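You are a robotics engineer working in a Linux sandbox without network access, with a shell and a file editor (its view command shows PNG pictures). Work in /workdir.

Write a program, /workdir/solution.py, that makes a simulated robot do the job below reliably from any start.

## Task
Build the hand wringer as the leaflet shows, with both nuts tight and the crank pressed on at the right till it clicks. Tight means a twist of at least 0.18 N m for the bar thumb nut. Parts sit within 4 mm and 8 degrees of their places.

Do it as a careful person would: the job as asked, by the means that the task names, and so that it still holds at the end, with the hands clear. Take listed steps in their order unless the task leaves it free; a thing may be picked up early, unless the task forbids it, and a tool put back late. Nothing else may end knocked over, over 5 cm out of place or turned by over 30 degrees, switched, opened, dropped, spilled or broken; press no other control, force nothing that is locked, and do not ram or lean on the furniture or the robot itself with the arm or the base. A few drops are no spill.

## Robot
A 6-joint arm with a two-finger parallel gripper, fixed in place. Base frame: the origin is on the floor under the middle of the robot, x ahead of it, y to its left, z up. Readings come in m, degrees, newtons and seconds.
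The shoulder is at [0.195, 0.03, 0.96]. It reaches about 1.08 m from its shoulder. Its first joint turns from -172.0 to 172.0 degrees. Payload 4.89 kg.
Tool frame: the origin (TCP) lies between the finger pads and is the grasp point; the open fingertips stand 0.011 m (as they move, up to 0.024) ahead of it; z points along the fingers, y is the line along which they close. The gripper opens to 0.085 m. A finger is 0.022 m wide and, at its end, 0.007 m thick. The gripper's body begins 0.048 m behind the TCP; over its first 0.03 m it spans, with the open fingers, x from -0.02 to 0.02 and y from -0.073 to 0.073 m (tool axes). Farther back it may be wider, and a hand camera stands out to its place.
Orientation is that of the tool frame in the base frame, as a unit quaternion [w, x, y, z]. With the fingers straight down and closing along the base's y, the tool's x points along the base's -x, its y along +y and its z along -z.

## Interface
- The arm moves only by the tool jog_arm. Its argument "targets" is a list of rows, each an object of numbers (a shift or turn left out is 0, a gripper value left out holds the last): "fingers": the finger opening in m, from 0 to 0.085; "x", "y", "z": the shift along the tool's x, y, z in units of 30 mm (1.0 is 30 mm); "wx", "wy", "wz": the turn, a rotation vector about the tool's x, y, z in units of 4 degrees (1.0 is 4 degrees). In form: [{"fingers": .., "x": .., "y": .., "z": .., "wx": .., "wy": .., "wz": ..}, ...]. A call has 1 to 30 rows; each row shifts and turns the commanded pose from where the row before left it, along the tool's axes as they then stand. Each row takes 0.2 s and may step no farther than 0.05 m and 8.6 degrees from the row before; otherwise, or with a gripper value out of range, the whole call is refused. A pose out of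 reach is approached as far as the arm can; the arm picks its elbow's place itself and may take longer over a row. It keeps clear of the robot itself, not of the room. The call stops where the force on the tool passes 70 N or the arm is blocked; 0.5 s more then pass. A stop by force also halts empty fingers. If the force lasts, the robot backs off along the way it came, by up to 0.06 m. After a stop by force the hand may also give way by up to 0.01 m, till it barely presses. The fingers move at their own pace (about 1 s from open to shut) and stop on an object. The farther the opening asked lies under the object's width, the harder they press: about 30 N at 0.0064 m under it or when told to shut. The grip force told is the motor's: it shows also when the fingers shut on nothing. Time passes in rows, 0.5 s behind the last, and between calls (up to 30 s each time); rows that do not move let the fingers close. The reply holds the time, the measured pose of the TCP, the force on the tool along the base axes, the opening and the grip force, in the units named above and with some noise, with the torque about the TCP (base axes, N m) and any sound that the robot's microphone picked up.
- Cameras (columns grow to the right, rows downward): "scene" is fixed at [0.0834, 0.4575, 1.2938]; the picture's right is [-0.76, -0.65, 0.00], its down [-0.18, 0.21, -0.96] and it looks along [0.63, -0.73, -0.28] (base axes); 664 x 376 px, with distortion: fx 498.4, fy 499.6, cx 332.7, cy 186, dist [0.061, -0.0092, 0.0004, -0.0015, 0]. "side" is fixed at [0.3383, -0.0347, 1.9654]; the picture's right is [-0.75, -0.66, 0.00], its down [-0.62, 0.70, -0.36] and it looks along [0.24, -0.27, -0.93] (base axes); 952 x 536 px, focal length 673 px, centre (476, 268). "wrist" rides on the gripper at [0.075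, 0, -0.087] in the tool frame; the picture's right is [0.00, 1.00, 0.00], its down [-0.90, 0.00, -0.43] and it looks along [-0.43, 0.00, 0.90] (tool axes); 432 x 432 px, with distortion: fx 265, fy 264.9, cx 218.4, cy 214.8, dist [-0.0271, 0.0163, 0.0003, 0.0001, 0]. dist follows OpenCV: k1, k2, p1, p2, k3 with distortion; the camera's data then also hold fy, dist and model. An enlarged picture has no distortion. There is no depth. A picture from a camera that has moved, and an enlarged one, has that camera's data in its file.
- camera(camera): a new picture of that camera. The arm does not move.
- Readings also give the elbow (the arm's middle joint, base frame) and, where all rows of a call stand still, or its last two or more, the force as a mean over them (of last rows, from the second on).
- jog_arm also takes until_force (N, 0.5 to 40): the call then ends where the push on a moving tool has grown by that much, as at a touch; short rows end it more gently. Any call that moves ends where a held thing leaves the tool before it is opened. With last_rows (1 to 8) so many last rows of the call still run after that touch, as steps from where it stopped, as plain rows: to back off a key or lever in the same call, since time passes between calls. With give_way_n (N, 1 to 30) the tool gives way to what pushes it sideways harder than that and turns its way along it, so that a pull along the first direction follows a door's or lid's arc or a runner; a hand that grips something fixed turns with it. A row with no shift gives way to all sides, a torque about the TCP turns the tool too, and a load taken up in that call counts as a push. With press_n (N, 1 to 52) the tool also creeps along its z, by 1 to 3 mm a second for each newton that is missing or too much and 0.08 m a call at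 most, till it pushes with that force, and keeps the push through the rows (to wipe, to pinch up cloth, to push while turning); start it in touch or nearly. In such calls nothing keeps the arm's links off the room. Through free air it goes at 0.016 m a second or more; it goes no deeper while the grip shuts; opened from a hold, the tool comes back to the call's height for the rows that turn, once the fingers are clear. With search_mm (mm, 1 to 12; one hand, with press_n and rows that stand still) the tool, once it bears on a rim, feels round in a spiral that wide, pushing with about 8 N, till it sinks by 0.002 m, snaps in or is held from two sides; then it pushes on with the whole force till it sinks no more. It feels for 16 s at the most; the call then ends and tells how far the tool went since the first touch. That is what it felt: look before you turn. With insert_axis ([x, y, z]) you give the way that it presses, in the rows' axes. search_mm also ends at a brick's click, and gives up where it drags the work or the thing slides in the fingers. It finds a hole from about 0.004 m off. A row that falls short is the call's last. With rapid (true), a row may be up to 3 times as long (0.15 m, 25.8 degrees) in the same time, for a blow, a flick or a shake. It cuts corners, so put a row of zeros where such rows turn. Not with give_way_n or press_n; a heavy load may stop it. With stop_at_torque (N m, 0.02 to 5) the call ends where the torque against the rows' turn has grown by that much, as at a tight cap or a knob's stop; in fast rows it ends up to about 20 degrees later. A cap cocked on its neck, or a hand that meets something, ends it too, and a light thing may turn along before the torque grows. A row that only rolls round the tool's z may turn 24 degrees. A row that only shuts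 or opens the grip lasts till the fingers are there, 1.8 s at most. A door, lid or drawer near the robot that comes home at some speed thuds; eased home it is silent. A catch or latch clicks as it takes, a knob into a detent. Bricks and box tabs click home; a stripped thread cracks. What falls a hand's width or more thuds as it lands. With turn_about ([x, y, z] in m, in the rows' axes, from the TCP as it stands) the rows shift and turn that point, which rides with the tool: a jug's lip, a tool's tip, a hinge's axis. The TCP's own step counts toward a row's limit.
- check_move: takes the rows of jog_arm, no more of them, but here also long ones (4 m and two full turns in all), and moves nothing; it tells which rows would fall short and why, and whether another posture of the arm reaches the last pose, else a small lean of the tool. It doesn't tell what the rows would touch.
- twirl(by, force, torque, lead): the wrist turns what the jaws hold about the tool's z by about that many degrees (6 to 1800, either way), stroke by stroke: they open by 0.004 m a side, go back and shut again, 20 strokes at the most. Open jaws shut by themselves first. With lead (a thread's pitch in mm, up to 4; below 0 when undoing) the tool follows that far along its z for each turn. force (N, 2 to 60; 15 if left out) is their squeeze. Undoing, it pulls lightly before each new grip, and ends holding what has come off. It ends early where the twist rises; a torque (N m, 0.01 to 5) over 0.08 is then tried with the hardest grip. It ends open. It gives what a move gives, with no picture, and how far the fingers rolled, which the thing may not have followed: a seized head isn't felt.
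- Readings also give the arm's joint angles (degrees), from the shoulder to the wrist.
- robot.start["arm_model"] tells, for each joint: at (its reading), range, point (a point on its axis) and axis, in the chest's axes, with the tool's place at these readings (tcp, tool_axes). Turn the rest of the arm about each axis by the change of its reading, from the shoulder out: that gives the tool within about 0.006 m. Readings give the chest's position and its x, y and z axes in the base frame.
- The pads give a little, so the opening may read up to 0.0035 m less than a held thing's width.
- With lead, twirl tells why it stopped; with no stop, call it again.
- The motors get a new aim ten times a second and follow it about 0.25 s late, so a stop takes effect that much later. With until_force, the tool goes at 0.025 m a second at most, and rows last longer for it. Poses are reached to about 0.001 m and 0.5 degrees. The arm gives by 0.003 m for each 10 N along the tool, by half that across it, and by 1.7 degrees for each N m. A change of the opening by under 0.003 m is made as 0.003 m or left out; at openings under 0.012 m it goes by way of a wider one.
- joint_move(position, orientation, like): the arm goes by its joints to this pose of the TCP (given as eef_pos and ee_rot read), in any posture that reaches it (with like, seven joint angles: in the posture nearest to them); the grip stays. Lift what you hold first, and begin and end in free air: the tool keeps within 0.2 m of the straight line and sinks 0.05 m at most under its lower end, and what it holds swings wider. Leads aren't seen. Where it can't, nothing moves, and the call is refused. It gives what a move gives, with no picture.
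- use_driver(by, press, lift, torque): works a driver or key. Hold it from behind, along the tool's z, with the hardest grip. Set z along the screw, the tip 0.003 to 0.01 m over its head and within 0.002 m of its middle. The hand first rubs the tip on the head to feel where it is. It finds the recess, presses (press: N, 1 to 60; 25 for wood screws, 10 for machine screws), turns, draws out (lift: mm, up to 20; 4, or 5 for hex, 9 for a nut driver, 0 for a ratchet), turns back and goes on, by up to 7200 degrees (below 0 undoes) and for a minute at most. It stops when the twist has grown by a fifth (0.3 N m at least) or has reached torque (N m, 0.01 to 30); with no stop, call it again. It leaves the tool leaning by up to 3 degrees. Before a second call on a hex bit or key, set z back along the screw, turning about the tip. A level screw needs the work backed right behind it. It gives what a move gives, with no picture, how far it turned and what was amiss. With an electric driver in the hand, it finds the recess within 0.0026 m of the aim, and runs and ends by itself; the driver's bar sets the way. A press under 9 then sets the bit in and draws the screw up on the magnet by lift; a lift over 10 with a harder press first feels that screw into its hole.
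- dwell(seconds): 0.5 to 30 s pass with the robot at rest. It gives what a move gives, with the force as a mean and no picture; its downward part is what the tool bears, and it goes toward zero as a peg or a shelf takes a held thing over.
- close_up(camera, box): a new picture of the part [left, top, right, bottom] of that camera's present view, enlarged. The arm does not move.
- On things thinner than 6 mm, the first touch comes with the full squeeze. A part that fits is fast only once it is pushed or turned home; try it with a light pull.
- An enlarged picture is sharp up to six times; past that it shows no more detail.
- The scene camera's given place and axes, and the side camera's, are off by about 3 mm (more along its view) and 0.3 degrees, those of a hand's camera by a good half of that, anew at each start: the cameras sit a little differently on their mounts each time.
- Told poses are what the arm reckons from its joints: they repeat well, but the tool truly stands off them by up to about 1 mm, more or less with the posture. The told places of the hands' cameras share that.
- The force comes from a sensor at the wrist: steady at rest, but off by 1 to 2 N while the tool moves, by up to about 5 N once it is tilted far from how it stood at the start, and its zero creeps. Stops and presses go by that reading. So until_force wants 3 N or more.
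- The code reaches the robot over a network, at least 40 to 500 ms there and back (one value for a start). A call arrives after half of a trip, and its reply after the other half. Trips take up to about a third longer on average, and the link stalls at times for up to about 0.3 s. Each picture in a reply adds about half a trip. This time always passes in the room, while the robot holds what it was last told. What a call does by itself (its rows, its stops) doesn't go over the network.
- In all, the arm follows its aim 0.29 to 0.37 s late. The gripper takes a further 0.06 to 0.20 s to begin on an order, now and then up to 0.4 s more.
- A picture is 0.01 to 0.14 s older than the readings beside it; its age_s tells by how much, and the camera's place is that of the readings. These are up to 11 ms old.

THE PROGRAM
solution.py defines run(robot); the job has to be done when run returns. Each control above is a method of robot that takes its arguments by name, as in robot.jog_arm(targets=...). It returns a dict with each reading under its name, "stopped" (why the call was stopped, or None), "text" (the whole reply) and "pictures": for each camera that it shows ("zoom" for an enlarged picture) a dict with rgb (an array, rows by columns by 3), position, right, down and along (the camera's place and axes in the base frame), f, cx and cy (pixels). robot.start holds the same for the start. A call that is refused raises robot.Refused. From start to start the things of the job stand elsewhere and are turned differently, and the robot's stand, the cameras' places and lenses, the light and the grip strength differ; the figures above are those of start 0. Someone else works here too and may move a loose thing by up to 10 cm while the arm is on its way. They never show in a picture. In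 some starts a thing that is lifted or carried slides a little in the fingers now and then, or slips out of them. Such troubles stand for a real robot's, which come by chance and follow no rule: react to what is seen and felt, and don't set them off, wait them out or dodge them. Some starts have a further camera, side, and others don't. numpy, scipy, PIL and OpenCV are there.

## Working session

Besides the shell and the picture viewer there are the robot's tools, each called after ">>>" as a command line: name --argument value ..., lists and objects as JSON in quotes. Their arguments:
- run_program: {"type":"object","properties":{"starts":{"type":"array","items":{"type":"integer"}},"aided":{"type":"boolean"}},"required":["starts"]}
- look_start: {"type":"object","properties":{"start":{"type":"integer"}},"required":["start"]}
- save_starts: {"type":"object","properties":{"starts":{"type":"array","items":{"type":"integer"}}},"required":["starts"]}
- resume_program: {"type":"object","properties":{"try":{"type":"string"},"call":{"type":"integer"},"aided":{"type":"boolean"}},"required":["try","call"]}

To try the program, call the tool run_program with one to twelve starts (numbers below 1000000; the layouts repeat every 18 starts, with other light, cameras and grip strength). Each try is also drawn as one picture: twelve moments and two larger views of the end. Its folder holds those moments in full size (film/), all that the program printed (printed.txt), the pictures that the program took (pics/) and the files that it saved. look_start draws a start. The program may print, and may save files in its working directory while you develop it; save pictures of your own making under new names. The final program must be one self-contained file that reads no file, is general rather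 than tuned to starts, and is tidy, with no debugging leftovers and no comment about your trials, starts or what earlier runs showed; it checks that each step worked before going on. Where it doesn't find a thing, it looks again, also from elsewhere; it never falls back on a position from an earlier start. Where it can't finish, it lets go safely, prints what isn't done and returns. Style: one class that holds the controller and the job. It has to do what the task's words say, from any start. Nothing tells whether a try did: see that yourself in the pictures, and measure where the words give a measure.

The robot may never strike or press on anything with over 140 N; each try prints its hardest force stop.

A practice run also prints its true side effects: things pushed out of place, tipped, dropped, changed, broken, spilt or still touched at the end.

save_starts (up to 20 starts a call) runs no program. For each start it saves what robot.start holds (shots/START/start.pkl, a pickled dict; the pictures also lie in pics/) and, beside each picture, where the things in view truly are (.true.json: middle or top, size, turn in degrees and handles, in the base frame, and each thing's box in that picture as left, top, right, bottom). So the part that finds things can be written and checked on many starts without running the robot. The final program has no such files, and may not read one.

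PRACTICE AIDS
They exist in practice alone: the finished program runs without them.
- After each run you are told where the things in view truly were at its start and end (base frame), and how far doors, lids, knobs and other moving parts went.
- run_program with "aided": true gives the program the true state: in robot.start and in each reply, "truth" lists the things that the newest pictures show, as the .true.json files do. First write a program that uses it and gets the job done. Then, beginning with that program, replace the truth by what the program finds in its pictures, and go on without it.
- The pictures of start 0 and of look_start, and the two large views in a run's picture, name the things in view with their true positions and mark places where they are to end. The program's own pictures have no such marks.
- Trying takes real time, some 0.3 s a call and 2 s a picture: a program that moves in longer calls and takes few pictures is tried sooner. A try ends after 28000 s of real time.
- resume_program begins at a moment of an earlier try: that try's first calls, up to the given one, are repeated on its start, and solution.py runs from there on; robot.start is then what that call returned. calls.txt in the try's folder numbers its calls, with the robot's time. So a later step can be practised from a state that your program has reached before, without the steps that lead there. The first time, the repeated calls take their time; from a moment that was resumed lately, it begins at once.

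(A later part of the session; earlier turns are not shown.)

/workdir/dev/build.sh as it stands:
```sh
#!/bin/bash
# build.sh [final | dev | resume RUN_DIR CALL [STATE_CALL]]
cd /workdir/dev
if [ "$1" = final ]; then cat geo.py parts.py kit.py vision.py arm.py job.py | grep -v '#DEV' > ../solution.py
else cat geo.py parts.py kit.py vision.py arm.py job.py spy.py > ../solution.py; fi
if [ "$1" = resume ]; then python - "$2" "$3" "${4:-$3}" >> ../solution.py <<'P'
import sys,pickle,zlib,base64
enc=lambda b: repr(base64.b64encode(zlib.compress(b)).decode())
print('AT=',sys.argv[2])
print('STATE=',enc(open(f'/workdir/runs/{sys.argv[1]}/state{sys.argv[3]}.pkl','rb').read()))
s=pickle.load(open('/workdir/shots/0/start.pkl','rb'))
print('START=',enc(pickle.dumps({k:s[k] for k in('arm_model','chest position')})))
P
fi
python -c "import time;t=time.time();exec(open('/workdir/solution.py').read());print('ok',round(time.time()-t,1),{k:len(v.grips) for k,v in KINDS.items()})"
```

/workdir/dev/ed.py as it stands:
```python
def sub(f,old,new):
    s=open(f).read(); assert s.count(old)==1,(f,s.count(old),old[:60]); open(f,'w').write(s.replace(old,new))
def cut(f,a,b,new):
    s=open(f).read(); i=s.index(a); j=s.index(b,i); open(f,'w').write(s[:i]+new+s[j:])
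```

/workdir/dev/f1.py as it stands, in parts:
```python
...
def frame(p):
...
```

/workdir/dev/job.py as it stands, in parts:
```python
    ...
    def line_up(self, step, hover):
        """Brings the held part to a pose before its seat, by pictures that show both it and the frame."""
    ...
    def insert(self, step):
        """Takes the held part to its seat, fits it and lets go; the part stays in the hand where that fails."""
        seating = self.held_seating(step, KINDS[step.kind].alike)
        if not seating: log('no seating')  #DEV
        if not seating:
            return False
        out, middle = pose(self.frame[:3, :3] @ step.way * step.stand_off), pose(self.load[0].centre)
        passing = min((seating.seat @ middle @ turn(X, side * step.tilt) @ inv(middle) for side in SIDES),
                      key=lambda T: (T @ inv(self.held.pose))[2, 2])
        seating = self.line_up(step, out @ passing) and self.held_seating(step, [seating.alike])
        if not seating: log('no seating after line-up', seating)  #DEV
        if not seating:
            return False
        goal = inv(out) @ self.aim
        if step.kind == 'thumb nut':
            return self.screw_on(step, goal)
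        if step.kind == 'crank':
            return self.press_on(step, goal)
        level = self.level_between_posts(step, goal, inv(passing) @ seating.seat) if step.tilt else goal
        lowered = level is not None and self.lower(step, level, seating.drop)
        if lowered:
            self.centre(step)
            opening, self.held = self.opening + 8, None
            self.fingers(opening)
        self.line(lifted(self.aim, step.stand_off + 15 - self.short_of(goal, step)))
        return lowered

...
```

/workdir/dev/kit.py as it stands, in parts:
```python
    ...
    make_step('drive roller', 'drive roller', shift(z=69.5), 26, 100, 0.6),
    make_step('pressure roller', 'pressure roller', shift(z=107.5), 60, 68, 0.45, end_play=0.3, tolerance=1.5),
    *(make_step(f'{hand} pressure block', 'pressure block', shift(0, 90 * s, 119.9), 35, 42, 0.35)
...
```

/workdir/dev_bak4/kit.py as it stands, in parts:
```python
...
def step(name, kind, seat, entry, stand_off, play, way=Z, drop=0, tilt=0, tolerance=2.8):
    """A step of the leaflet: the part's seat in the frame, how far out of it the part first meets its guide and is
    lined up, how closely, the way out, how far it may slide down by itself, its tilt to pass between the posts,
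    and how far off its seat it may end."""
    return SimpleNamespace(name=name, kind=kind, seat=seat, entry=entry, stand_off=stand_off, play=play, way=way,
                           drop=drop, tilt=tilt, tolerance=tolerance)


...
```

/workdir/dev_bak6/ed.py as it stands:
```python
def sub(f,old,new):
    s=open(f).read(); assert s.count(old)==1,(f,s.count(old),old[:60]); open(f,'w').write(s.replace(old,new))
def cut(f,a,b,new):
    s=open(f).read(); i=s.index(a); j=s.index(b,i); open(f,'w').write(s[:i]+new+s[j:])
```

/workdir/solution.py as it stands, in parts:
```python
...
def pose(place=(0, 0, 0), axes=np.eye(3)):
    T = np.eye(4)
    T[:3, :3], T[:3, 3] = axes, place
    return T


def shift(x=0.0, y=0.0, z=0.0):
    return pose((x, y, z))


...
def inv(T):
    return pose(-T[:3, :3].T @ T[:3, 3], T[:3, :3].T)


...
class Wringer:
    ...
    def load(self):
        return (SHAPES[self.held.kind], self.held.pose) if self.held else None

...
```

```bash
cd /workdir/dev; export OMP_NUM_THREADS=1; python - <<'E'
from ed import *
sub('kit.py',"shift(z=107.5), 60","shift(0, 0.3, 107.5), 60")
sub('job.py','''        out, middle = pose(self.frame[:3, :3] @ step.way * step.stand_off), pose(self.load[0].centre)
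''','''        way, middle = self.frame[:3, :3] @ step.way, pose(self.load[0].centre)
''')
sub('job.py','''self.line_up(step, out @ passing) and''','''self.line_up(step, pose(way * step.stand_off) @ passing) and''')
sub('job.py','''        goal = inv(out) @ self.aim
''','''        goal = pose(way * (way @ (passing - self.aim @ self.held.pose)[:3, 3])) @ self.aim
''')
E
./build.sh final; awk 'length>120{print FILENAME": "FNR": "length}' ../solution.py; grep -n -E "DEV|keep_views|brief\(|show\(| log\('" ../solution.py; grep -n -i -E "trial|start [0-9]|earlier run" ../solution.py; grep -c "^class " ../solution.py; sed -n '/def insert/,/def level_between/p' ../solution.py; cp ../solution.py ../final_candidate1.py
```

```text
ok 1.7 {'pressure roller': 260, 'drive roller': 260, 'top bar': 756, 'drip pan': 616, 'crank': 5536, 'pressure block': 3772, 'bearing block': 3764, 'thumb nut': 3960}
1
    def insert(self, step):
        """Takes the held part to its seat, fits it and lets go; the part stays in the hand where that fails."""
        seating = self.held_seating(step, KINDS[step.kind].alike)
        if not seating:
            return False
        way, middle = self.frame[:3, :3] @ step.way, pose(self.load[0].centre)
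        passing = min((seating.seat @ middle @ turn(X, side * step.tilt) @ inv(middle) for side in SIDES),
                      key=lambda T: (T @ inv(self.held.pose))[2, 2])
        seating = self.line_up(step, pose(way * step.stand_off) @ passing) and self.held_seating(step, [seating.alike])
        if not seating:
            return False
        goal = pose(way * (way @ (passing - self.aim @ self.held.pose)[:3, 3])) @ self.aim
        if step.kind == 'thumb nut':
            return self.screw_on(step, goal)
        if step.kind == 'crank':
            return self.press_on(step, goal)
        level = self.level_between_posts(step, goal, inv(passing) @ seating.seat) if step.tilt else goal
        lowered = level is not None and self.lower(step, level, seating.drop)
        if lowered:
            self.centre(step)
            opening, self.held = self.opening + 8, None
            self.fingers(opening)
        self.line(lifted(self.aim, step.stand_off + 15 - self.short_of(goal, step)))
        return lowered

    def level_between_posts(self, step, tilted, righting):
```

>>> run_program --starts '[200,203,204,205,206,207,208,209,210,211,215,217]'

```text
start 200: the program ran to its end; ended at 1470 s after 516 calls; force stops 0; side effects: none; picture: runs/033_start200/film.png
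truly, at the start (base frame, m): drip pan middle [0.358, -0.307, 0.901], turned 86.0 degrees; bearing block middle [0.35, -0.146, 0.905], turned 156.0 degrees; pressure block middle [0.443, -0.178, 0.909], turned 64.0 degrees; bearing block middle [0.46, -0.225, 0.905], turned -87.0 degrees; pressure block middle [0.6, -0.09, 0.909], turned -5.0 degrees; drive roller middle [0.49, 0.07, 0.915], turned -90.0 degrees; pressure roller middle [0.49, -0.01, 0.915], turned -90.0 degrees; top bar middle [0.524, -0.686, 0.904], turned -175.0 degrees; bar thumb nut middle [0.472, -0.552, 0.899], turned -170.0 degrees; bar thumb nut middle [0.631, -0.561, 0.899], turned 107.0 degrees; wringer crank middle [0.454, -0.484, 0.903], turned 15.0 degrees; hand wringer leaflet middle [0.75, -0.07, 1.013], turned -90.0 degrees; wringer frame middle [0.55, -0.25, 0.98], turned -90.0 degrees
truly, at the end (base frame, m): drip pan middle [0.55, -0.25, 0.916], turned 90.0 degrees; bearing block middle [0.55, -0.34, 0.955], turned 90.0 degrees; pressure block middle [0.55, -0.34, 1.029], turned 90.0 degrees; bearing block middle [0.55, -0.16, 0.955], turned -90.0 degrees; pressure block middle [0.55, -0.16, 1.028], turned 90.0 degrees; drive roller middle [0.551, -0.262, 0.962], turned 180.0 degrees; pressure roller middle [0.55, -0.25, 0.999], turned 180.0 degrees; top bar middle [0.549, -0.25, 1.06], turned 90.0 degrees; bar thumb nut middle [0.527, -0.16, 1.065], turned -130.0 degrees; bar thumb nut middle [0.573, -0.34, 1.065], turned 100.0 degrees; wringer crank middle [0.55, -0.385, 0.939], turned -175.0 degrees; wringer frame middle [0.55, -0.25, 0.98], turned -90.0 degrees; hand wringer work board middle [0.49, -0.28, 0.896], turned -90.0 degrees
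truly, parts that move: counter zero key slides from 0 (shut) to 3 (open) mm: -0 at the start, -0 to -0 on the way, -0 at the end; token counter switch turns from 0 (shut) to 40 (open) degrees: -0 at the start, -0 to -0 on the way, -0 at the end; ticket printer switch turns from 0 (shut) to 40 (open) degrees: 40 at the start, 40 to 40 on the way, 40 at the end; print key slides from 0 (shut) to 3 (open) mm: -0 at the start, -0 to -0 on the way, -0 at the end; token counter weighing pan slides from -2 (shut) to 24 (open) mm: 0 at the start, 0 to 0 on the way, 0 at the end

start 203: the program ran to its end; ended at 1016 s after 440 calls; force stops 0; side effects: none; picture: runs/033_start203/film.png
truly, at the start (base frame, m): drip pan middle [0.539, -0.444, 0.901], turned 4.0 degrees; bearing block middle [0.35, -0.098, 0.905], turned 122.0 degrees; pressure block middle [0.53, -0.09, 0.909], turned -95.0 degrees; bearing block middle [0.441, -0.132, 0.905], turned 36.0 degrees; pressure block middle [0.6, -0.09, 0.909], turned -5.0 degrees; drive roller middle [0.49, 0.07, 0.915], turned -90.0 degrees; pressure roller middle [0.49, -0.01, 0.915], turned -90.0 degrees; top bar middle [0.444, -0.679, 0.905], turned -167.0 degrees; bar thumb nut middle [0.474, -0.542, 0.899], turned -89.0 degrees; bar thumb nut middle [0.631, -0.596, 0.899], turned 29.0 degrees; wringer crank middle [0.382, -0.494, 0.903], turned 17.0 degrees; wringer frame middle [0.55, -0.25, 0.98], turned -90.0 degrees; hand wringer work board middle [0.49, -0.28, 0.896], turned -90.0 degrees; hand wringer leaflet middle [0.75, -0.07, 1.013], turned -90.0 degrees
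truly, at the end (base frame, m): drip pan middle [0.55, -0.251, 0.916], turned -90.0 degrees; bearing block middle [0.551, -0.34, 0.955], turned -90.0 degrees; pressure block middle [0.55, -0.34, 1.029], turned -90.0 degrees; bearing block middle [0.55, -0.16, 0.955], turned 90.0 degrees; pressure block middle [0.55, -0.16, 1.028], turned 90.0 degrees; drive roller middle [0.551, -0.262, 0.962], turned 180.0 degrees; pressure roller middle [0.55, -0.25, 0.999], turned -180.0 degrees; top bar middle [0.55, -0.25, 1.06], turned 90.0 degrees; bar thumb nut middle [0.527, -0.16, 1.065], turned -44.0 degrees; bar thumb nut middle [0.573, -0.34, 1.065], turned 62.0 degrees; wringer crank middle [0.55, -0.385, 0.939], turned -172.0 degrees; wringer frame middle [0.55, -0.25, 0.98], turned -90.0 degrees; hand wringer work board middle [0.49, -0.28, 0.896], turned -90.0 degrees
truly, parts that move: token counter switch turns from 0 (shut) to 40 (open) degrees: -0 at the start, -0 to -0 on the way, -0 at the end; token counter weighing pan slides from -2 (shut) to 24 (open) mm: 0 at the start, 0 to 0 on the way, 0 at the end; ticket printer switch turns from 0 (shut) to 40 (open) degrees: 40 at the start, 40 to 40 on the way, 40 at the end; print key slides from 0 (shut) to 3 (open) mm: -0 at the start, -0 to -0 on the way, -0 at the end

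start 204: the program ran to its end; ended at 1105 s after 487 calls; force stops 0; side effects: none; picture: runs/033_start204/film.png
truly, at the start (base frame, m): drip pan middle [0.427, -0.205, 0.901], turned -87.0 degrees; bearing block middle [0.35, -0.035, 0.905], turned 155.0 degrees; pressure block middle [0.53, -0.04, 0.909], turned -95.0 degrees; bearing block middle [0.45, -0.04, 0.905], turned 6.0 degrees; pressure block middle [0.6, -0.04, 0.909], turned -5.0 degrees; drive roller middle [0.49, 0.12, 0.915], turned -90.0 degrees; pressure roller middle [0.49, 0.04, 0.915], turned -90.0 degrees; top bar middle [0.463, -0.626, 0.905], turned 165.0 degrees; bar thumb nut middle [0.473, -0.475, 0.899], turned -144.0 degrees; bar thumb nut middle [0.631, -0.55, 0.899], turned 45.0 degrees; wringer crank middle [0.382, -0.393, 0.903], turned 56.0 degrees; hand wringer work board middle [0.49, -0.23, 0.896], turned -90.0 degrees; wringer frame middle [0.55, -0.2, 0.98], turned -90.0 degrees
truly, at the end (base frame, m): drip pan middle [0.55, -0.199, 0.916], turned -90.0 degrees; bearing block middle [0.55, -0.29, 0.955], turned 90.0 degrees; pressure block middle [0.55, -0.11, 1.028], turned -90.0 degrees; bearing block middle [0.551, -0.109, 0.955], turned 90.0 degrees; pressure block middle [0.55, -0.29, 1.028], turned 90.0 degrees; drive roller middle [0.551, -0.212, 0.962], turned 180.0 degrees; pressure roller middle [0.55, -0.201, 0.999], turned 180.0 degrees; top bar middle [0.55, -0.2, 1.06], turned 90.0 degrees; bar thumb nut middle [0.527, -0.11, 1.065], turned -104.0 degrees; bar thumb nut middle [0.573, -0.29, 1.065], turned 70.0 degrees; wringer crank middle [0.55, -0.335, 0.939], turned -177.0 degrees; wringer frame middle [0.55,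 -0.2, 0.98], turned -90.0 degrees; hand wringer work board middle [0.49, -0.23, 0.896], turned -90.0 degrees
truly, parts that move: clothes peg jaw turns from 0 (shut) to 16 (open) degrees: -0 at the start, -0 to -0 on the way, -0 at the end; counter zero key slides from 0 (shut) to 3 (open) mm: -0 at the start, -0 to -0 on the way, -0 at the end; token counter switch turns from 0 (shut) to 40 (open) degrees: -0 at the start, -0 to -0 on the way, -0 at the end; ticket printer switch turns from 0 (shut) to 40 (open) degrees: 40 at the start, 40 to 40 on the way, 40 at the end; token counter weighing pan slides from -2 (shut) to 24 (open) mm: 0 at the start, 0 to 0 on the way, 0 at the end; print key slides from 0 (shut) to 3 (open) mm: -0 at the start, -0 to -0 on the way, -0 at the end
The crank has slipped out of the fingers.

start 205: the program ran to its end; ended at 1235 s after 455 calls; force stops 0; side effects: none; picture: runs/033_start205/film.png
truly, at the start (base frame, m): drip pan middle [0.427, -0.261, 0.901], turned -85.0 degrees; bearing block middle [0.42, -0.132, 0.905], turned -70.0 degrees; pressure block middle [0.566, -0.089, 0.909], turned 31.0 degrees; bearing block middle [0.491, -0.073, 0.905], turned -51.0 degrees; pressure block middle [0.632, -0.09, 0.909], turned 86.0 degrees; drive roller middle [0.54, 0.07, 0.915], turned -90.0 degrees; pressure roller middle [0.54, -0.01, 0.915], turned -90.0 degrees; top bar middle [0.533, -0.675, 0.905], turned -76.0 degrees; bar thumb nut middle [0.534, -0.512, 0.899], turned 33.0 degrees; bar thumb nut middle [0.673, -0.58, 0.899], turned -118.0 degrees; wringer crank middle [0.421, -0.439, 0.903], turned -45.0 degrees; hand wringer leaflet middle [0.8, -0.07, 1.013], turned -90.0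 degrees; wringer frame middle [0.6, -0.25, 0.98], turned -90.0 degrees
truly, at the end (base frame, m): drip pan middle [0.6, -0.25, 0.916], turned -90.0 degrees; bearing block middle [0.601, -0.16, 0.955], turned -90.0 degrees; pressure block middle [0.6, -0.34, 1.028], turned 90.0 degrees; bearing block middle [0.6, -0.34, 0.955], turned -90.0 degrees; pressure block middle [0.6, -0.16, 1.028], turned 90.0 degrees; drive roller middle [0.601, -0.262, 0.962], turned 180.0 degrees; pressure roller middle [0.6, -0.249, 0.999], turned 180.0 degrees; top bar middle [0.6, -0.251, 1.06], turned -90.0 degrees; bar thumb nut middle [0.577, -0.16, 1.065], turned 70.0 degrees; bar thumb nut middle [0.623, -0.34, 1.065], turned -96.0 degrees; wringer crank middle [0.6, -0.385, 0.939], turned 179.0 degrees; wringer frame middle [0.6, -0.25, 0.98], turned -90.0 degrees; hand wringer work board middle [0.54, -0.28, 0.896], turned -90.0 degrees
truly, parts that move: counter zero key slides from 0 (shut) to 3 (open) mm: -0 at the start, -0 to -0 on the way, -0 at the end; token counter switch turns from 0 (shut) to 40 (open) degrees: -0 at the start, -0 to -0 on the way, -0 at the end; ticket printer switch turns from 0 (shut) to 40 (open) degrees: 40 at the start, 40 to 40 on the way, 40 at the end; print key slides from 0 (shut) to 3 (open) mm: -0 at the start, -0 to -0 on the way, -0 at the end; token counter weighing pan slides from -2 (shut) to 24 (open) mm: 0 at the start, 0 to 0 on the way, 0 at the end

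start 206: the program ran to its end; ended at 1147 s after 478 calls; force stops 0; side effects: none; picture: runs/033_start206/film.png
truly, at the start (base frame, m): drip pan middle [0.341, -0.288, 0.901], turned 121.0 degrees; bearing block middle [0.307, -0.125, 0.905], turned -160.0 degrees; pressure block middle [0.48, -0.09, 0.909], turned -95.0 degrees; bearing block middle [0.429, -0.093, 0.905], turned 140.0 degrees; pressure block middle [0.562, -0.076, 0.909], turned 145.0 degrees; drive roller middle [0.44, 0.07, 0.915], turned -90.0 degrees; pressure roller middle [0.44, -0.01, 0.915], turned -90.0 degrees; top bar middle [0.41, -0.691, 0.903], turned -155.0 degrees; bar thumb nut middle [0.442, -0.562, 0.899], turned 15.0 degrees; bar thumb nut middle [0.518, -0.581, 0.899], turned -62.0 degrees; wringer crank middle [0.304, -0.474, 0.903], turned -69.0 degrees; wringer frame middle [0.5, -0.25, 0.98], turned -90.0 degrees; hand wringer leaflet middle [0.7, -0.07, 1.013], turned -90.0 degrees; hand wringer work board middle [0.44, -0.28, 0.896], turned -90.0 degrees; order card middle [0.827, -0.266, 1.421], turned 176.0 degrees; sponge middle [0.859, -0.373, 1.436]
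truly, at the end (base frame, m): drip pan middle [0.501, -0.251, 0.916], turned 90.0 degrees; bearing block middle [0.501, -0.16, 0.955], turned 90.0 degrees; pressure block middle [0.5, -0.34, 1.028], turned -90.0 degrees; bearing block middle [0.5, -0.34, 0.955], turned 90.0 degrees; pressure block middle [0.5, -0.16, 1.028], turned -90.0 degrees; drive roller middle [0.501, -0.262, 0.962], turned 180.0 degrees; pressure roller middle [0.5, -0.251, 0.999], turned 180.0 degrees; top bar middle [0.5, -0.25, 1.06], turned -90.0 degrees; bar thumb nut middle [0.477, -0.16, 1.065], turned 63.0 degrees; bar thumb nut middle [0.523, -0.34, 1.065], turned -23.0 degrees; wringer crank middle [0.5, -0.385, 0.939], turned 177.0 degrees; wringer frame middle [0.5, -0.25, 0.98], turned -90.0 degrees; hand wringer work board middle [0.44, -0.28, 0.896], turned -90.0 degrees
truly, parts that move: clothes peg jaw turns from 0 (shut) to 16 (open) degrees: -0 at the start, -0 to -0 on the way, -0 at the end; counter zero key slides from 0 (shut) to 3 (open) mm: -0 at the start, -0 to -0 on the way, -0 at the end; token counter switch turns from 0 (shut) to 40 (open) degrees: -0 at the start, -0 to -0 on the way, -0 at the end; clothes peg jaw turns from 0 (shut) to 16 (open) degrees: -0 at the start, -0 to -0 on the way, -0 at the end; clothes peg jaw turns from 0 (shut) to 16 (open) degrees: -0 at the start, -0 to -0 on the way, -0 at the end; ticket printer switch turns from 0 (shut) to 40 (open) degrees: 40 at the start, 40 to 40 on the way, 40 at the end; print key slides from 0 (shut) to 3 (open) mm: -0 at the start, -0 to -0 on the way, -0 at the end; token counter weighing pan slides from -2 (shut) to 24 (open) mm: 0 at the start, 0 to 0 on the way, 0 at the end

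start 207: the program ran to its end; ended at 1229 s after 460 calls; force stops 0; side effects: none; picture: runs/033_start207/film.png
truly, at the start (base frame, m): drip pan middle [0.387, -0.369, 0.901], turned 128.0 degrees; bearing block middle [0.358, -0.182, 0.905], turned 37.0 degrees; pressure block middle [0.53, -0.14, 0.909], turned -95.0 degrees; bearing block middle [0.478, -0.123, 0.905], turned 130.0 degrees; pressure block middle [0.592, -0.148, 0.909], turned -37.0 degrees; drive roller middle [0.49, 0.02, 0.915], turned -90.0 degrees; pressure roller middle [0.49, -0.06, 0.915], turned -90.0 degrees; top bar middle [0.454, -0.668, 0.905], turned 180.0 degrees; bar thumb nut middle [0.532, -0.605, 0.899], turned 178.0 degrees; bar thumb nut middle [0.631, -0.605, 0.899], turned 151.0 degrees; wringer crank middle [0.513, -0.54, 0.903], turned 6.0 degrees; hand wringer work board middle [0.49, -0.33, 0.896], turned -90.0 degrees; wringer frame middle [0.55, -0.3, 0.98], turned -90.0 degrees
truly, at the end (base frame, m): drip pan middle [0.551, -0.3, 0.916], turned 90.0 degrees; bearing block middle [0.551, -0.21, 0.955], turned 90.0 degrees; pressure block middle [0.55, -0.39, 1.029], turned -90.0 degrees; bearing block middle [0.551, -0.39, 0.955], turned 90.0 degrees; pressure block middle [0.55, -0.21, 1.028], turned 90.0 degrees; drive roller middle [0.551, -0.312, 0.962], turned -180.0 degrees; pressure roller middle [0.55, -0.3, 0.999], turned -180.0 degrees; top bar middle [0.551, -0.3, 1.06], turned 90.0 degrees; bar thumb nut middle [0.527, -0.21, 1.065], turned -143.0 degrees; bar thumb nut middle [0.573, -0.39, 1.065], turned 146.0 degrees; wringer crank middle [0.551, -0.435, 0.939], turned -133.0 degrees; wringer frame middle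 [0.55, -0.3, 0.98], turned -90.0 degrees; hand wringer work board middle [0.49, -0.33, 0.896], turned -90.0 degrees
truly, parts that move: counter zero key slides from 0 (shut) to 3 (open) mm: -0 at the start, -0 to -0 on the way, -0 at the end; token counter switch turns from 0 (shut) to 40 (open) degrees: -0 at the start, -0 to -0 on the way, -0 at the end; token counter weighing pan slides from -2 (shut) to 24 (open) mm: 0 at the start, 0 to 0 on the way, 0 at the end; ticket printer switch turns from 0 (shut) to 40 (open) degrees: 40 at the start, 40 to 40 on the way, 40 at the end

start 208: the program ran to its end; ended at 0 s after 0 calls; force stops 0; side effects: none; picture: runs/033_start208/film.png
truly, at the start (base frame, m): drip pan middle [0.409, -0.38, 0.901], turned 87.0 degrees; bearing block middle [0.392, -0.215, 0.905], turned -61.0 degrees; pressure block middle [0.58, -0.19, 0.909], turned -95.0 degrees; bearing block middle [0.522, -0.182, 0.905], turned 126.0 degrees; pressure block middle [0.65, -0.19, 0.909], turned -5.0 degrees; drive roller middle [0.54, -0.03, 0.915], turned -90.0 degrees; pressure roller middle [0.54, -0.11, 0.915], turned -90.0 degrees; top bar middle [0.464, -0.774, 0.905], turned -96.0 degrees; bar thumb nut middle [0.568, -0.613, 0.899], turned -13.0 degrees; bar thumb nut middle [0.662, -0.755, 0.899], turned -124.0 degrees; wringer crank middle [0.48, -0.555, 0.903], turned 46.0 degrees
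truly, at the end (base frame, m): drip pan middle [0.409, -0.38, 0.901], turned 87.0 degrees; bearing block middle [0.392, -0.215, 0.905], turned -61.0 degrees; pressure block middle [0.58, -0.19, 0.909], turned -95.0 degrees; bearing block middle [0.522, -0.182, 0.905], turned 126.0 degrees; pressure block middle [0.65, -0.19, 0.909], turned -5.0 degrees; drive roller middle [0.54, -0.03, 0.915], turned -90.0 degrees; pressure roller middle [0.54, -0.11, 0.915], turned -90.0 degrees; top bar middle [0.464, -0.774, 0.905], turned -96.0 degrees; bar thumb nut middle [0.568, -0.613, 0.899], turned -13.0 degrees; bar thumb nut middle [0.662, -0.755, 0.899], turned -124.0 degrees; wringer crank middle [0.48, -0.555, 0.903], turned 46.0 degrees
Stopped: the frame was not found. Not done: drip pan, left bearing block, right bearing block, drive roller, pressure roller, left pressure block, right pressure block, top bar, left thumb nut, right thumb nut, crank

start 209: the program ran to its end; ended at 973 s after 461 calls; force stops 0; side effects: none; picture: runs/033_start209/film.png
truly, at the start (base frame, m): drip pan middle [0.495, -0.25, 0.901], turned -87.0 degrees; bearing block middle [0.451, -0.14, 0.905], turned 85.0 degrees; pressure block middle [0.63, -0.09, 0.909], turned -95.0 degrees; bearing block middle [0.559, -0.074, 0.905], turned 46.0 degrees; pressure block middle [0.7, -0.09, 0.909], turned -5.0 degrees; drive roller middle [0.59, 0.07, 0.915], turned -90.0 degrees; pressure roller middle [0.59, -0.01, 0.915], turned -90.0 degrees; top bar middle [0.544, -0.695, 0.903], turned -142.0 degrees; bar thumb nut middle [0.599, -0.54, 0.899], turned 135.0 degrees; bar thumb nut middle [0.659, -0.511, 0.899], turned 87.0 degrees; wringer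 crank middle [0.476, -0.482, 0.903], turned 47.0 degrees
truly, at the end (base frame, m): drip pan middle [0.65, -0.25, 0.916], turned -90.0 degrees; bearing block middle [0.651, -0.16, 0.955], turned 90.0 degrees; pressure block middle [0.65, -0.34, 1.029], turned -90.0 degrees; bearing block middle [0.651, -0.34, 0.955], turned 90.0 degrees; pressure block middle [0.65, -0.16, 1.028], turned 90.0 degrees; drive roller middle [0.651, -0.262, 0.962], turned 180.0 degrees; pressure roller middle [0.65, -0.25, 0.999], turned -180.0 degrees; top bar middle [0.651, -0.251, 1.06], turned -90.0 degrees; bar thumb nut middle [0.953, -0.428, 0.893], turned -96.0 degrees; bar thumb nut middle [0.627, -0.16, 1.065], turned 106.0 degrees; wringer crank middle [0.476, -0.483, 0.903], turned 46.0 degrees; wringer frame middle [0.65, -0.25, 0.98], turned -90.0 degrees; hand wringer work board middle [0.59, -0.28, 0.896], turned -90.0 degrees
truly, parts that move: counter zero key slides from 0 (shut) to 3 (open) mm: -0 at the start, -0 to -0 on the way, -0 at the end; clothes peg jaw turns from 0 (shut) to 16 (open) degrees: -0 at the start, -0 to -0 on the way, -0 at the end; token counter switch turns from 0 (shut) to 40 (open) degrees: -0 at the start, -0 to -0 on the way, -0 at the end; ticket printer switch turns from 0 (shut) to 40 (open) degrees: 40 at the start, 40 to 40 on the way, 40 at the end; token counter weighing pan slides from -2 (shut) to 24 (open) mm: 0 at the start, 0 to 0 on the way, 0 at the end
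The right thumb nut isn't on its stud.
Stopped: no thumb nut was found. Not done: right thumb nut, crank

start 210: the program ran to its end; ended at 1348 s after 569 calls; force stops 0; side effects: none; picture: runs/033_start210/film.png
truly, at the start (base frame, m): drip pan middle [0.445, -0.35, 0.901], turned -87.0 degrees; bearing block middle [0.41, -0.208, 0.905], turned 4.0 degrees; pressure block middle [0.58, -0.19, 0.909], turned -95.0 degrees; bearing block middle [0.485, -0.18, 0.905], turned 131.0 degrees; pressure block middle [0.719, -0.485, 0.892], turned -74.0 degrees; drive roller middle [0.54, -0.03, 0.915], turned -90.0 degrees; pressure roller middle [0.54, -0.11, 0.915], turned -90.0 degrees; top bar middle [0.499, -0.764, 0.905], turned -103.0 degrees; bar thumb nut middle [0.53, -0.629, 0.899], turned -173.0 degrees; bar thumb nut middle [0.739, -0.638, 0.887], turned 178.0 degrees; wringer crank middle [0.479, -0.541, 0.903], turned 103.0 degrees; hand wringer leaflet middle [0.8, -0.17, 1.013], turned -90.0 degrees; wringer frame middle [0.6, -0.35, 0.98], turned -90.0 degrees
truly, at the end (base frame, m): drip pan middle [0.6, -0.35, 0.916], turned -90.0 degrees; bearing block middle [0.6, -0.26, 0.955], turned 90.0 degrees; pressure block middle [0.6, -0.26, 1.028], turned -90.0 degrees; bearing block middle [0.6, -0.44, 0.955], turned 90.0 degrees; pressure block middle [0.6, -0.44, 1.028], turned -90.0 degrees; drive roller middle [0.601, -0.362, 0.962], turned 180.0 degrees; pressure roller middle [0.6, -0.35, 0.999], turned -180.0 degrees; top bar middle [0.6, -0.35, 1.06], turned -90.0 degrees; bar thumb nut middle [0.577, -0.26, 1.065], turned -142.0 degrees; bar thumb nut middle [0.623, -0.44, 1.065], turned -84.0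 degrees; wringer crank middle [0.601, -0.485, 0.939], turned -180.0 degrees; wringer frame middle [0.6, -0.35, 0.98], turned -90.0 degrees; hand wringer work board middle [0.54, -0.38, 0.896], turned -90.0 degrees
truly, parts that move: counter zero key slides from 0 (shut) to 3 (open) mm: -0 at the start, -0 to -0 on the way, -0 at the end; token counter switch turns from 0 (shut) to 40 (open) degrees: -0 at the start, -0 to -0 on the way, -0 at the end; ticket printer switch turns from 0 (shut) to 40 (open) degrees: 40 at the start, 40 to 40 on the way, 40 at the end; token counter weighing pan slides from -2 (shut) to 24 (open) mm: 0 at the start, 0 to 0 on the way, 0 at the end

start 211: the program ran to its end; ended at 1037 s after 436 calls; force stops 0; side effects: none; picture: runs/033_start211/film.png
truly, at the start (base frame, m): drip pan middle [0.395, -0.3, 0.901], turned -87.0 degrees; bearing block middle [0.368, -0.436, 0.905], turned 136.0 degrees; pressure block middle [0.53, -0.14, 0.909], turned -95.0 degrees; bearing block middle [0.45, -0.14, 0.905], turned 6.0 degrees; pressure block middle [0.6, -0.14, 0.909], turned -5.0 degrees; drive roller middle [0.49, 0.02, 0.915], turned -90.0 degrees; pressure roller middle [0.49, -0.06, 0.915], turned -90.0 degrees; top bar middle [0.509, -0.705, 0.905], turned 142.0 degrees; bar thumb nut middle [0.528, -0.581, 0.899], turned 34.0 degrees; bar thumb nut middle [0.59, -0.59, 0.899], turned -90.0 degrees; wringer crank middle [0.33, -0.538, 0.9], turned -38.0 degrees; wringer frame middle [0.55, -0.3, 0.98], turned -90.0 degrees; hand wringer work board middle [0.49, -0.33, 0.896], turned -90.0 degrees; hand wringer leaflet middle [0.75, -0.12, 1.013], turned -90.0 degrees
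truly, at the end (base frame, m): drip pan middle [0.551, -0.299, 0.916], turned -90.0 degrees; bearing block middle [0.551, -0.21, 0.955], turned 90.0 degrees; pressure block middle [0.55, -0.39, 1.028], turned -90.0 degrees; bearing block middle [0.55, -0.39, 0.955], turned 90.0 degrees; pressure block middle [0.55, -0.21, 1.028], turned 90.0 degrees; drive roller middle [0.551, -0.312, 0.962], turned 180.0 degrees; pressure roller middle [0.55, -0.3, 0.999], turned 180.0 degrees; top bar middle [0.55, -0.299, 1.06], turned 90.0 degrees; bar thumb nut middle [0.527, -0.21, 1.065], turned 71.0 degrees; bar thumb nut middle [0.573, -0.39, 1.065], turned -54.0 degrees; wringer crank middle [0.55, -0.435, 0.939], turned -174.0 degrees; wringer frame middle [0.55, -0.3, 0.98], turned -90.0 degrees; hand wringer work board middle [0.49, -0.33, 0.896], turned -90.0 degrees
truly, parts that move: counter zero key slides from 0 (shut) to 3 (open) mm: -0 at the start, -0 to -0 on the way, -0 at the end; token counter switch turns from 0 (shut) to 40 (open) degrees: -0 at the start, -0 to -0 on the way, -0 at the end; moisture meter switch turns from 0 (shut) to 40 (open) degrees: -0 at the start, -0 to -0 on the way, -0 at the end; ticket printer switch turns from 0 (shut) to 40 (open) degrees: 40 at the start, 40 to 40 on the way, 40 at the end; token counter weighing pan slides from -2 (shut) to 24 (open) mm: 0 at the start, 0 to 0 on the way, 0 at the end

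start 215: the program ran to its end; ended at 1204 s after 462 calls; force stops 0; side effects: none; picture: runs/033_start215/film.png
truly, at the start (base frame, m): drip pan middle [0.377, -0.27, 0.901], turned 87.0 degrees; bearing block middle [0.341, -0.149, 0.905], turned 52.0 degrees; pressure block middle [0.498, -0.149, 0.909], turned 116.0 degrees; bearing block middle [0.45, -0.14, 0.905], turned 6.0 degrees; pressure block middle [0.642, -0.418, 0.909], turned 79.0 degrees; drive roller middle [0.49, 0.02, 0.915], turned -90.0 degrees; pressure roller middle [0.49, -0.06, 0.915], turned -90.0 degrees; top bar middle [0.444, -0.715, 0.905], turned 139.0 degrees; bar thumb nut middle [0.52, -0.59, 0.899], turned -90.0 degrees; bar thumb nut middle [0.665, -0.592, 0.887], turned 80.0 degrees; wringer crank middle [0.473, -0.532, 0.903], turned -80.0 degrees
truly, at the end (base frame, m): drip pan middle [0.55, -0.3, 0.916], turned 90.0 degrees; bearing block middle [0.55, -0.39, 0.955], turned 90.0 degrees; pressure block middle [0.55, -0.21, 1.028], turned 90.0 degrees; bearing block middle [0.55, -0.21, 0.955], turned 90.0 degrees; pressure block middle [0.55, -0.39, 1.029], turned -90.0 degrees; drive roller middle [0.55, -0.312, 0.962], turned 180.0 degrees; pressure roller middle [0.55, -0.301, 0.999], turned -180.0 degrees; top bar middle [0.55, -0.299, 1.06], turned 90.0 degrees; bar thumb nut middle [0.527, -0.21, 1.065], turned -53.0 degrees; bar thumb nut middle [0.573, -0.39, 1.065], turned 48.0 degrees; wringer crank middle [0.55, -0.435, 0.939], turned -175.0 degrees; wringer frame middle [0.55, -0.3, 0.98], turned -90.0 degrees; hand wringer work board middle [0.49, -0.33, 0.896], turned -90.0 degrees
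truly, parts that move: counter zero key slides from 0 (shut) to 3 (open) mm: -0 at the start, -0 to -0 on the way, -0 at the end; token counter switch turns from 0 (shut) to 40 (open) degrees: -0 at the start, -0 to -0 on the way, -0 at the end; moisture meter switch turns from 0 (shut) to 40 (open) degrees: -0 at the start, -0 to -0 on the way, -0 at the end; token counter weighing pan slides from -2 (shut) to 24 (open) mm: 0 at the start, 0 to 0 on the way, 0 at the end; ticket printer switch turns from 0 (shut) to 40 (open) degrees: 40 at the start, 40 to 40 on the way, 40 at the end

start 217: the program ran to its end; ended at 1250 s after 518 calls; force stops 0; side effects: none; picture: runs/033_start217/film.png
truly, at the start (base frame, m): drip pan middle [0.485, -0.282, 0.901], turned 71.0 degrees; bearing block middle [0.423, -0.145, 0.901], turned 85.0 degrees; pressure block middle [0.63, -0.14, 0.909], turned -95.0 degrees; bearing block middle [0.559, -0.124, 0.905], turned 16.0 degrees; pressure block middle [0.702, -0.46, 0.909], turned -84.0 degrees; drive roller middle [0.59, 0.02, 0.915], turned -90.0 degrees; pressure roller middle [0.59, -0.06, 0.915], turned -90.0 degrees; top bar middle [0.782, -0.623, 0.893], turned -93.0 degrees; bar thumb nut middle [0.579, -0.601, 0.899], turned 28.0 degrees; bar thumb nut middle [0.661, -0.665, 0.899], turned 42.0 degrees; wringer crank middle [0.484, -0.52, 0.903], turned -12.0 degrees; wringer frame middle [0.65, -0.3, 0.98], turned -90.0 degrees; hand wringer work board middle [0.59, -0.33, 0.896], turned -90.0 degrees
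truly, at the end (base frame, m): drip pan middle [0.65, -0.299, 0.916], turned 90.0 degrees; bearing block middle [0.65, -0.21, 0.955], turned -90.0 degrees; pressure block middle [0.65, -0.21, 1.028], turned -90.0 degrees; bearing block middle [0.65, -0.39, 0.955], turned 90.0 degrees; pressure block middle [0.65, -0.39, 1.029], turned -90.0 degrees; drive roller middle [0.651, -0.312, 0.962], turned 180.0 degrees; pressure roller middle [0.649, -0.301, 0.999], turned -180.0 degrees; top bar middle [0.65, -0.3, 1.06], turned -90.0 degrees; bar thumb nut middle [0.627, -0.21, 1.065], turned 49.0 degrees; bar thumb nut middle [0.673, -0.39, 1.065], turned 66.0 degrees; wringer crank middle [0.65, -0.435, 0.939], turned -178.0 degrees; wringer frame middle [0.65, -0.3, 0.98], turned -90.0 degrees; hand wringer work board middle [0.59, -0.33, 0.896], turned -90.0 degrees
truly, parts that move: counter zero key slides from 0 (shut) to 3 (open) mm: -0 at the start, -0 to -0 on the way, -0 at the end; token counter switch turns from 0 (shut) to 40 (open) degrees: -0 at the start, -0 to -0 on the way, -0 at the end; token counter weighing pan slides from -2 (shut) to 24 (open) mm: 0 at the start, 0 to 0 on the way, 0 at the end; ticket printer switch turns from 0 (shut) to 40 (open) degrees: 40 at the start, 40 to 40 on the way, 40 at the end; print key slides from 0 (shut) to 3 (open) mm: -0 at the start, -0 to -0 on the way, -0 at the end
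The thumb nut has slipped out of the fingers.
```

```bash
cd /workdir; wc -l dev/*.py solution.py
```

```text
   308 dev/arm.py
    23 dev/b1.py
    13 dev/b2.py
    27 dev/b3.py
    65 dev/base.py
    12 dev/c1.py
    39 dev/c2.py
    52 dev/ctl.py
    24 dev/data.py
    10 dev/e1.py
    36 dev/e2.py
    32 dev/e3.py
    39 dev/e4.py
    46 dev/e5.py
    21 dev/e6.py
    26 dev/e7.py
     4 dev/ed.py
    21 dev/f1.py
    49 dev/f2.py
    27 dev/f3.py
     8 dev/f4.py
    22 dev/f5.py
   229 dev/geo.py
   890 dev/job.py
     9 dev/k1.py
    24 dev/k2.py
   120 dev/kit.py
    17 dev/m1.py
    12 dev/mont.py
    26 dev/p1.py
    29 dev/p2.py
   117 dev/parts.py
    18 dev/r1.py
     7 dev/r2.py
    11 dev/r3.py
    31 dev/s1.py
     8 dev/s2.py
    21 dev/s3.py
    64 dev/shapefit.py
     9 dev/sheet.py
    65 dev/spy.py
    27 dev/t.py
    10 dev/t1.py
    16 dev/v1.py
    19 dev/v2.py
    10 dev/v3.py
    36 dev/v4.py
    14 dev/v5.py
   289 dev/vision.py
    17 dev/vv.py
  1914 solution.py
  4963 total
```

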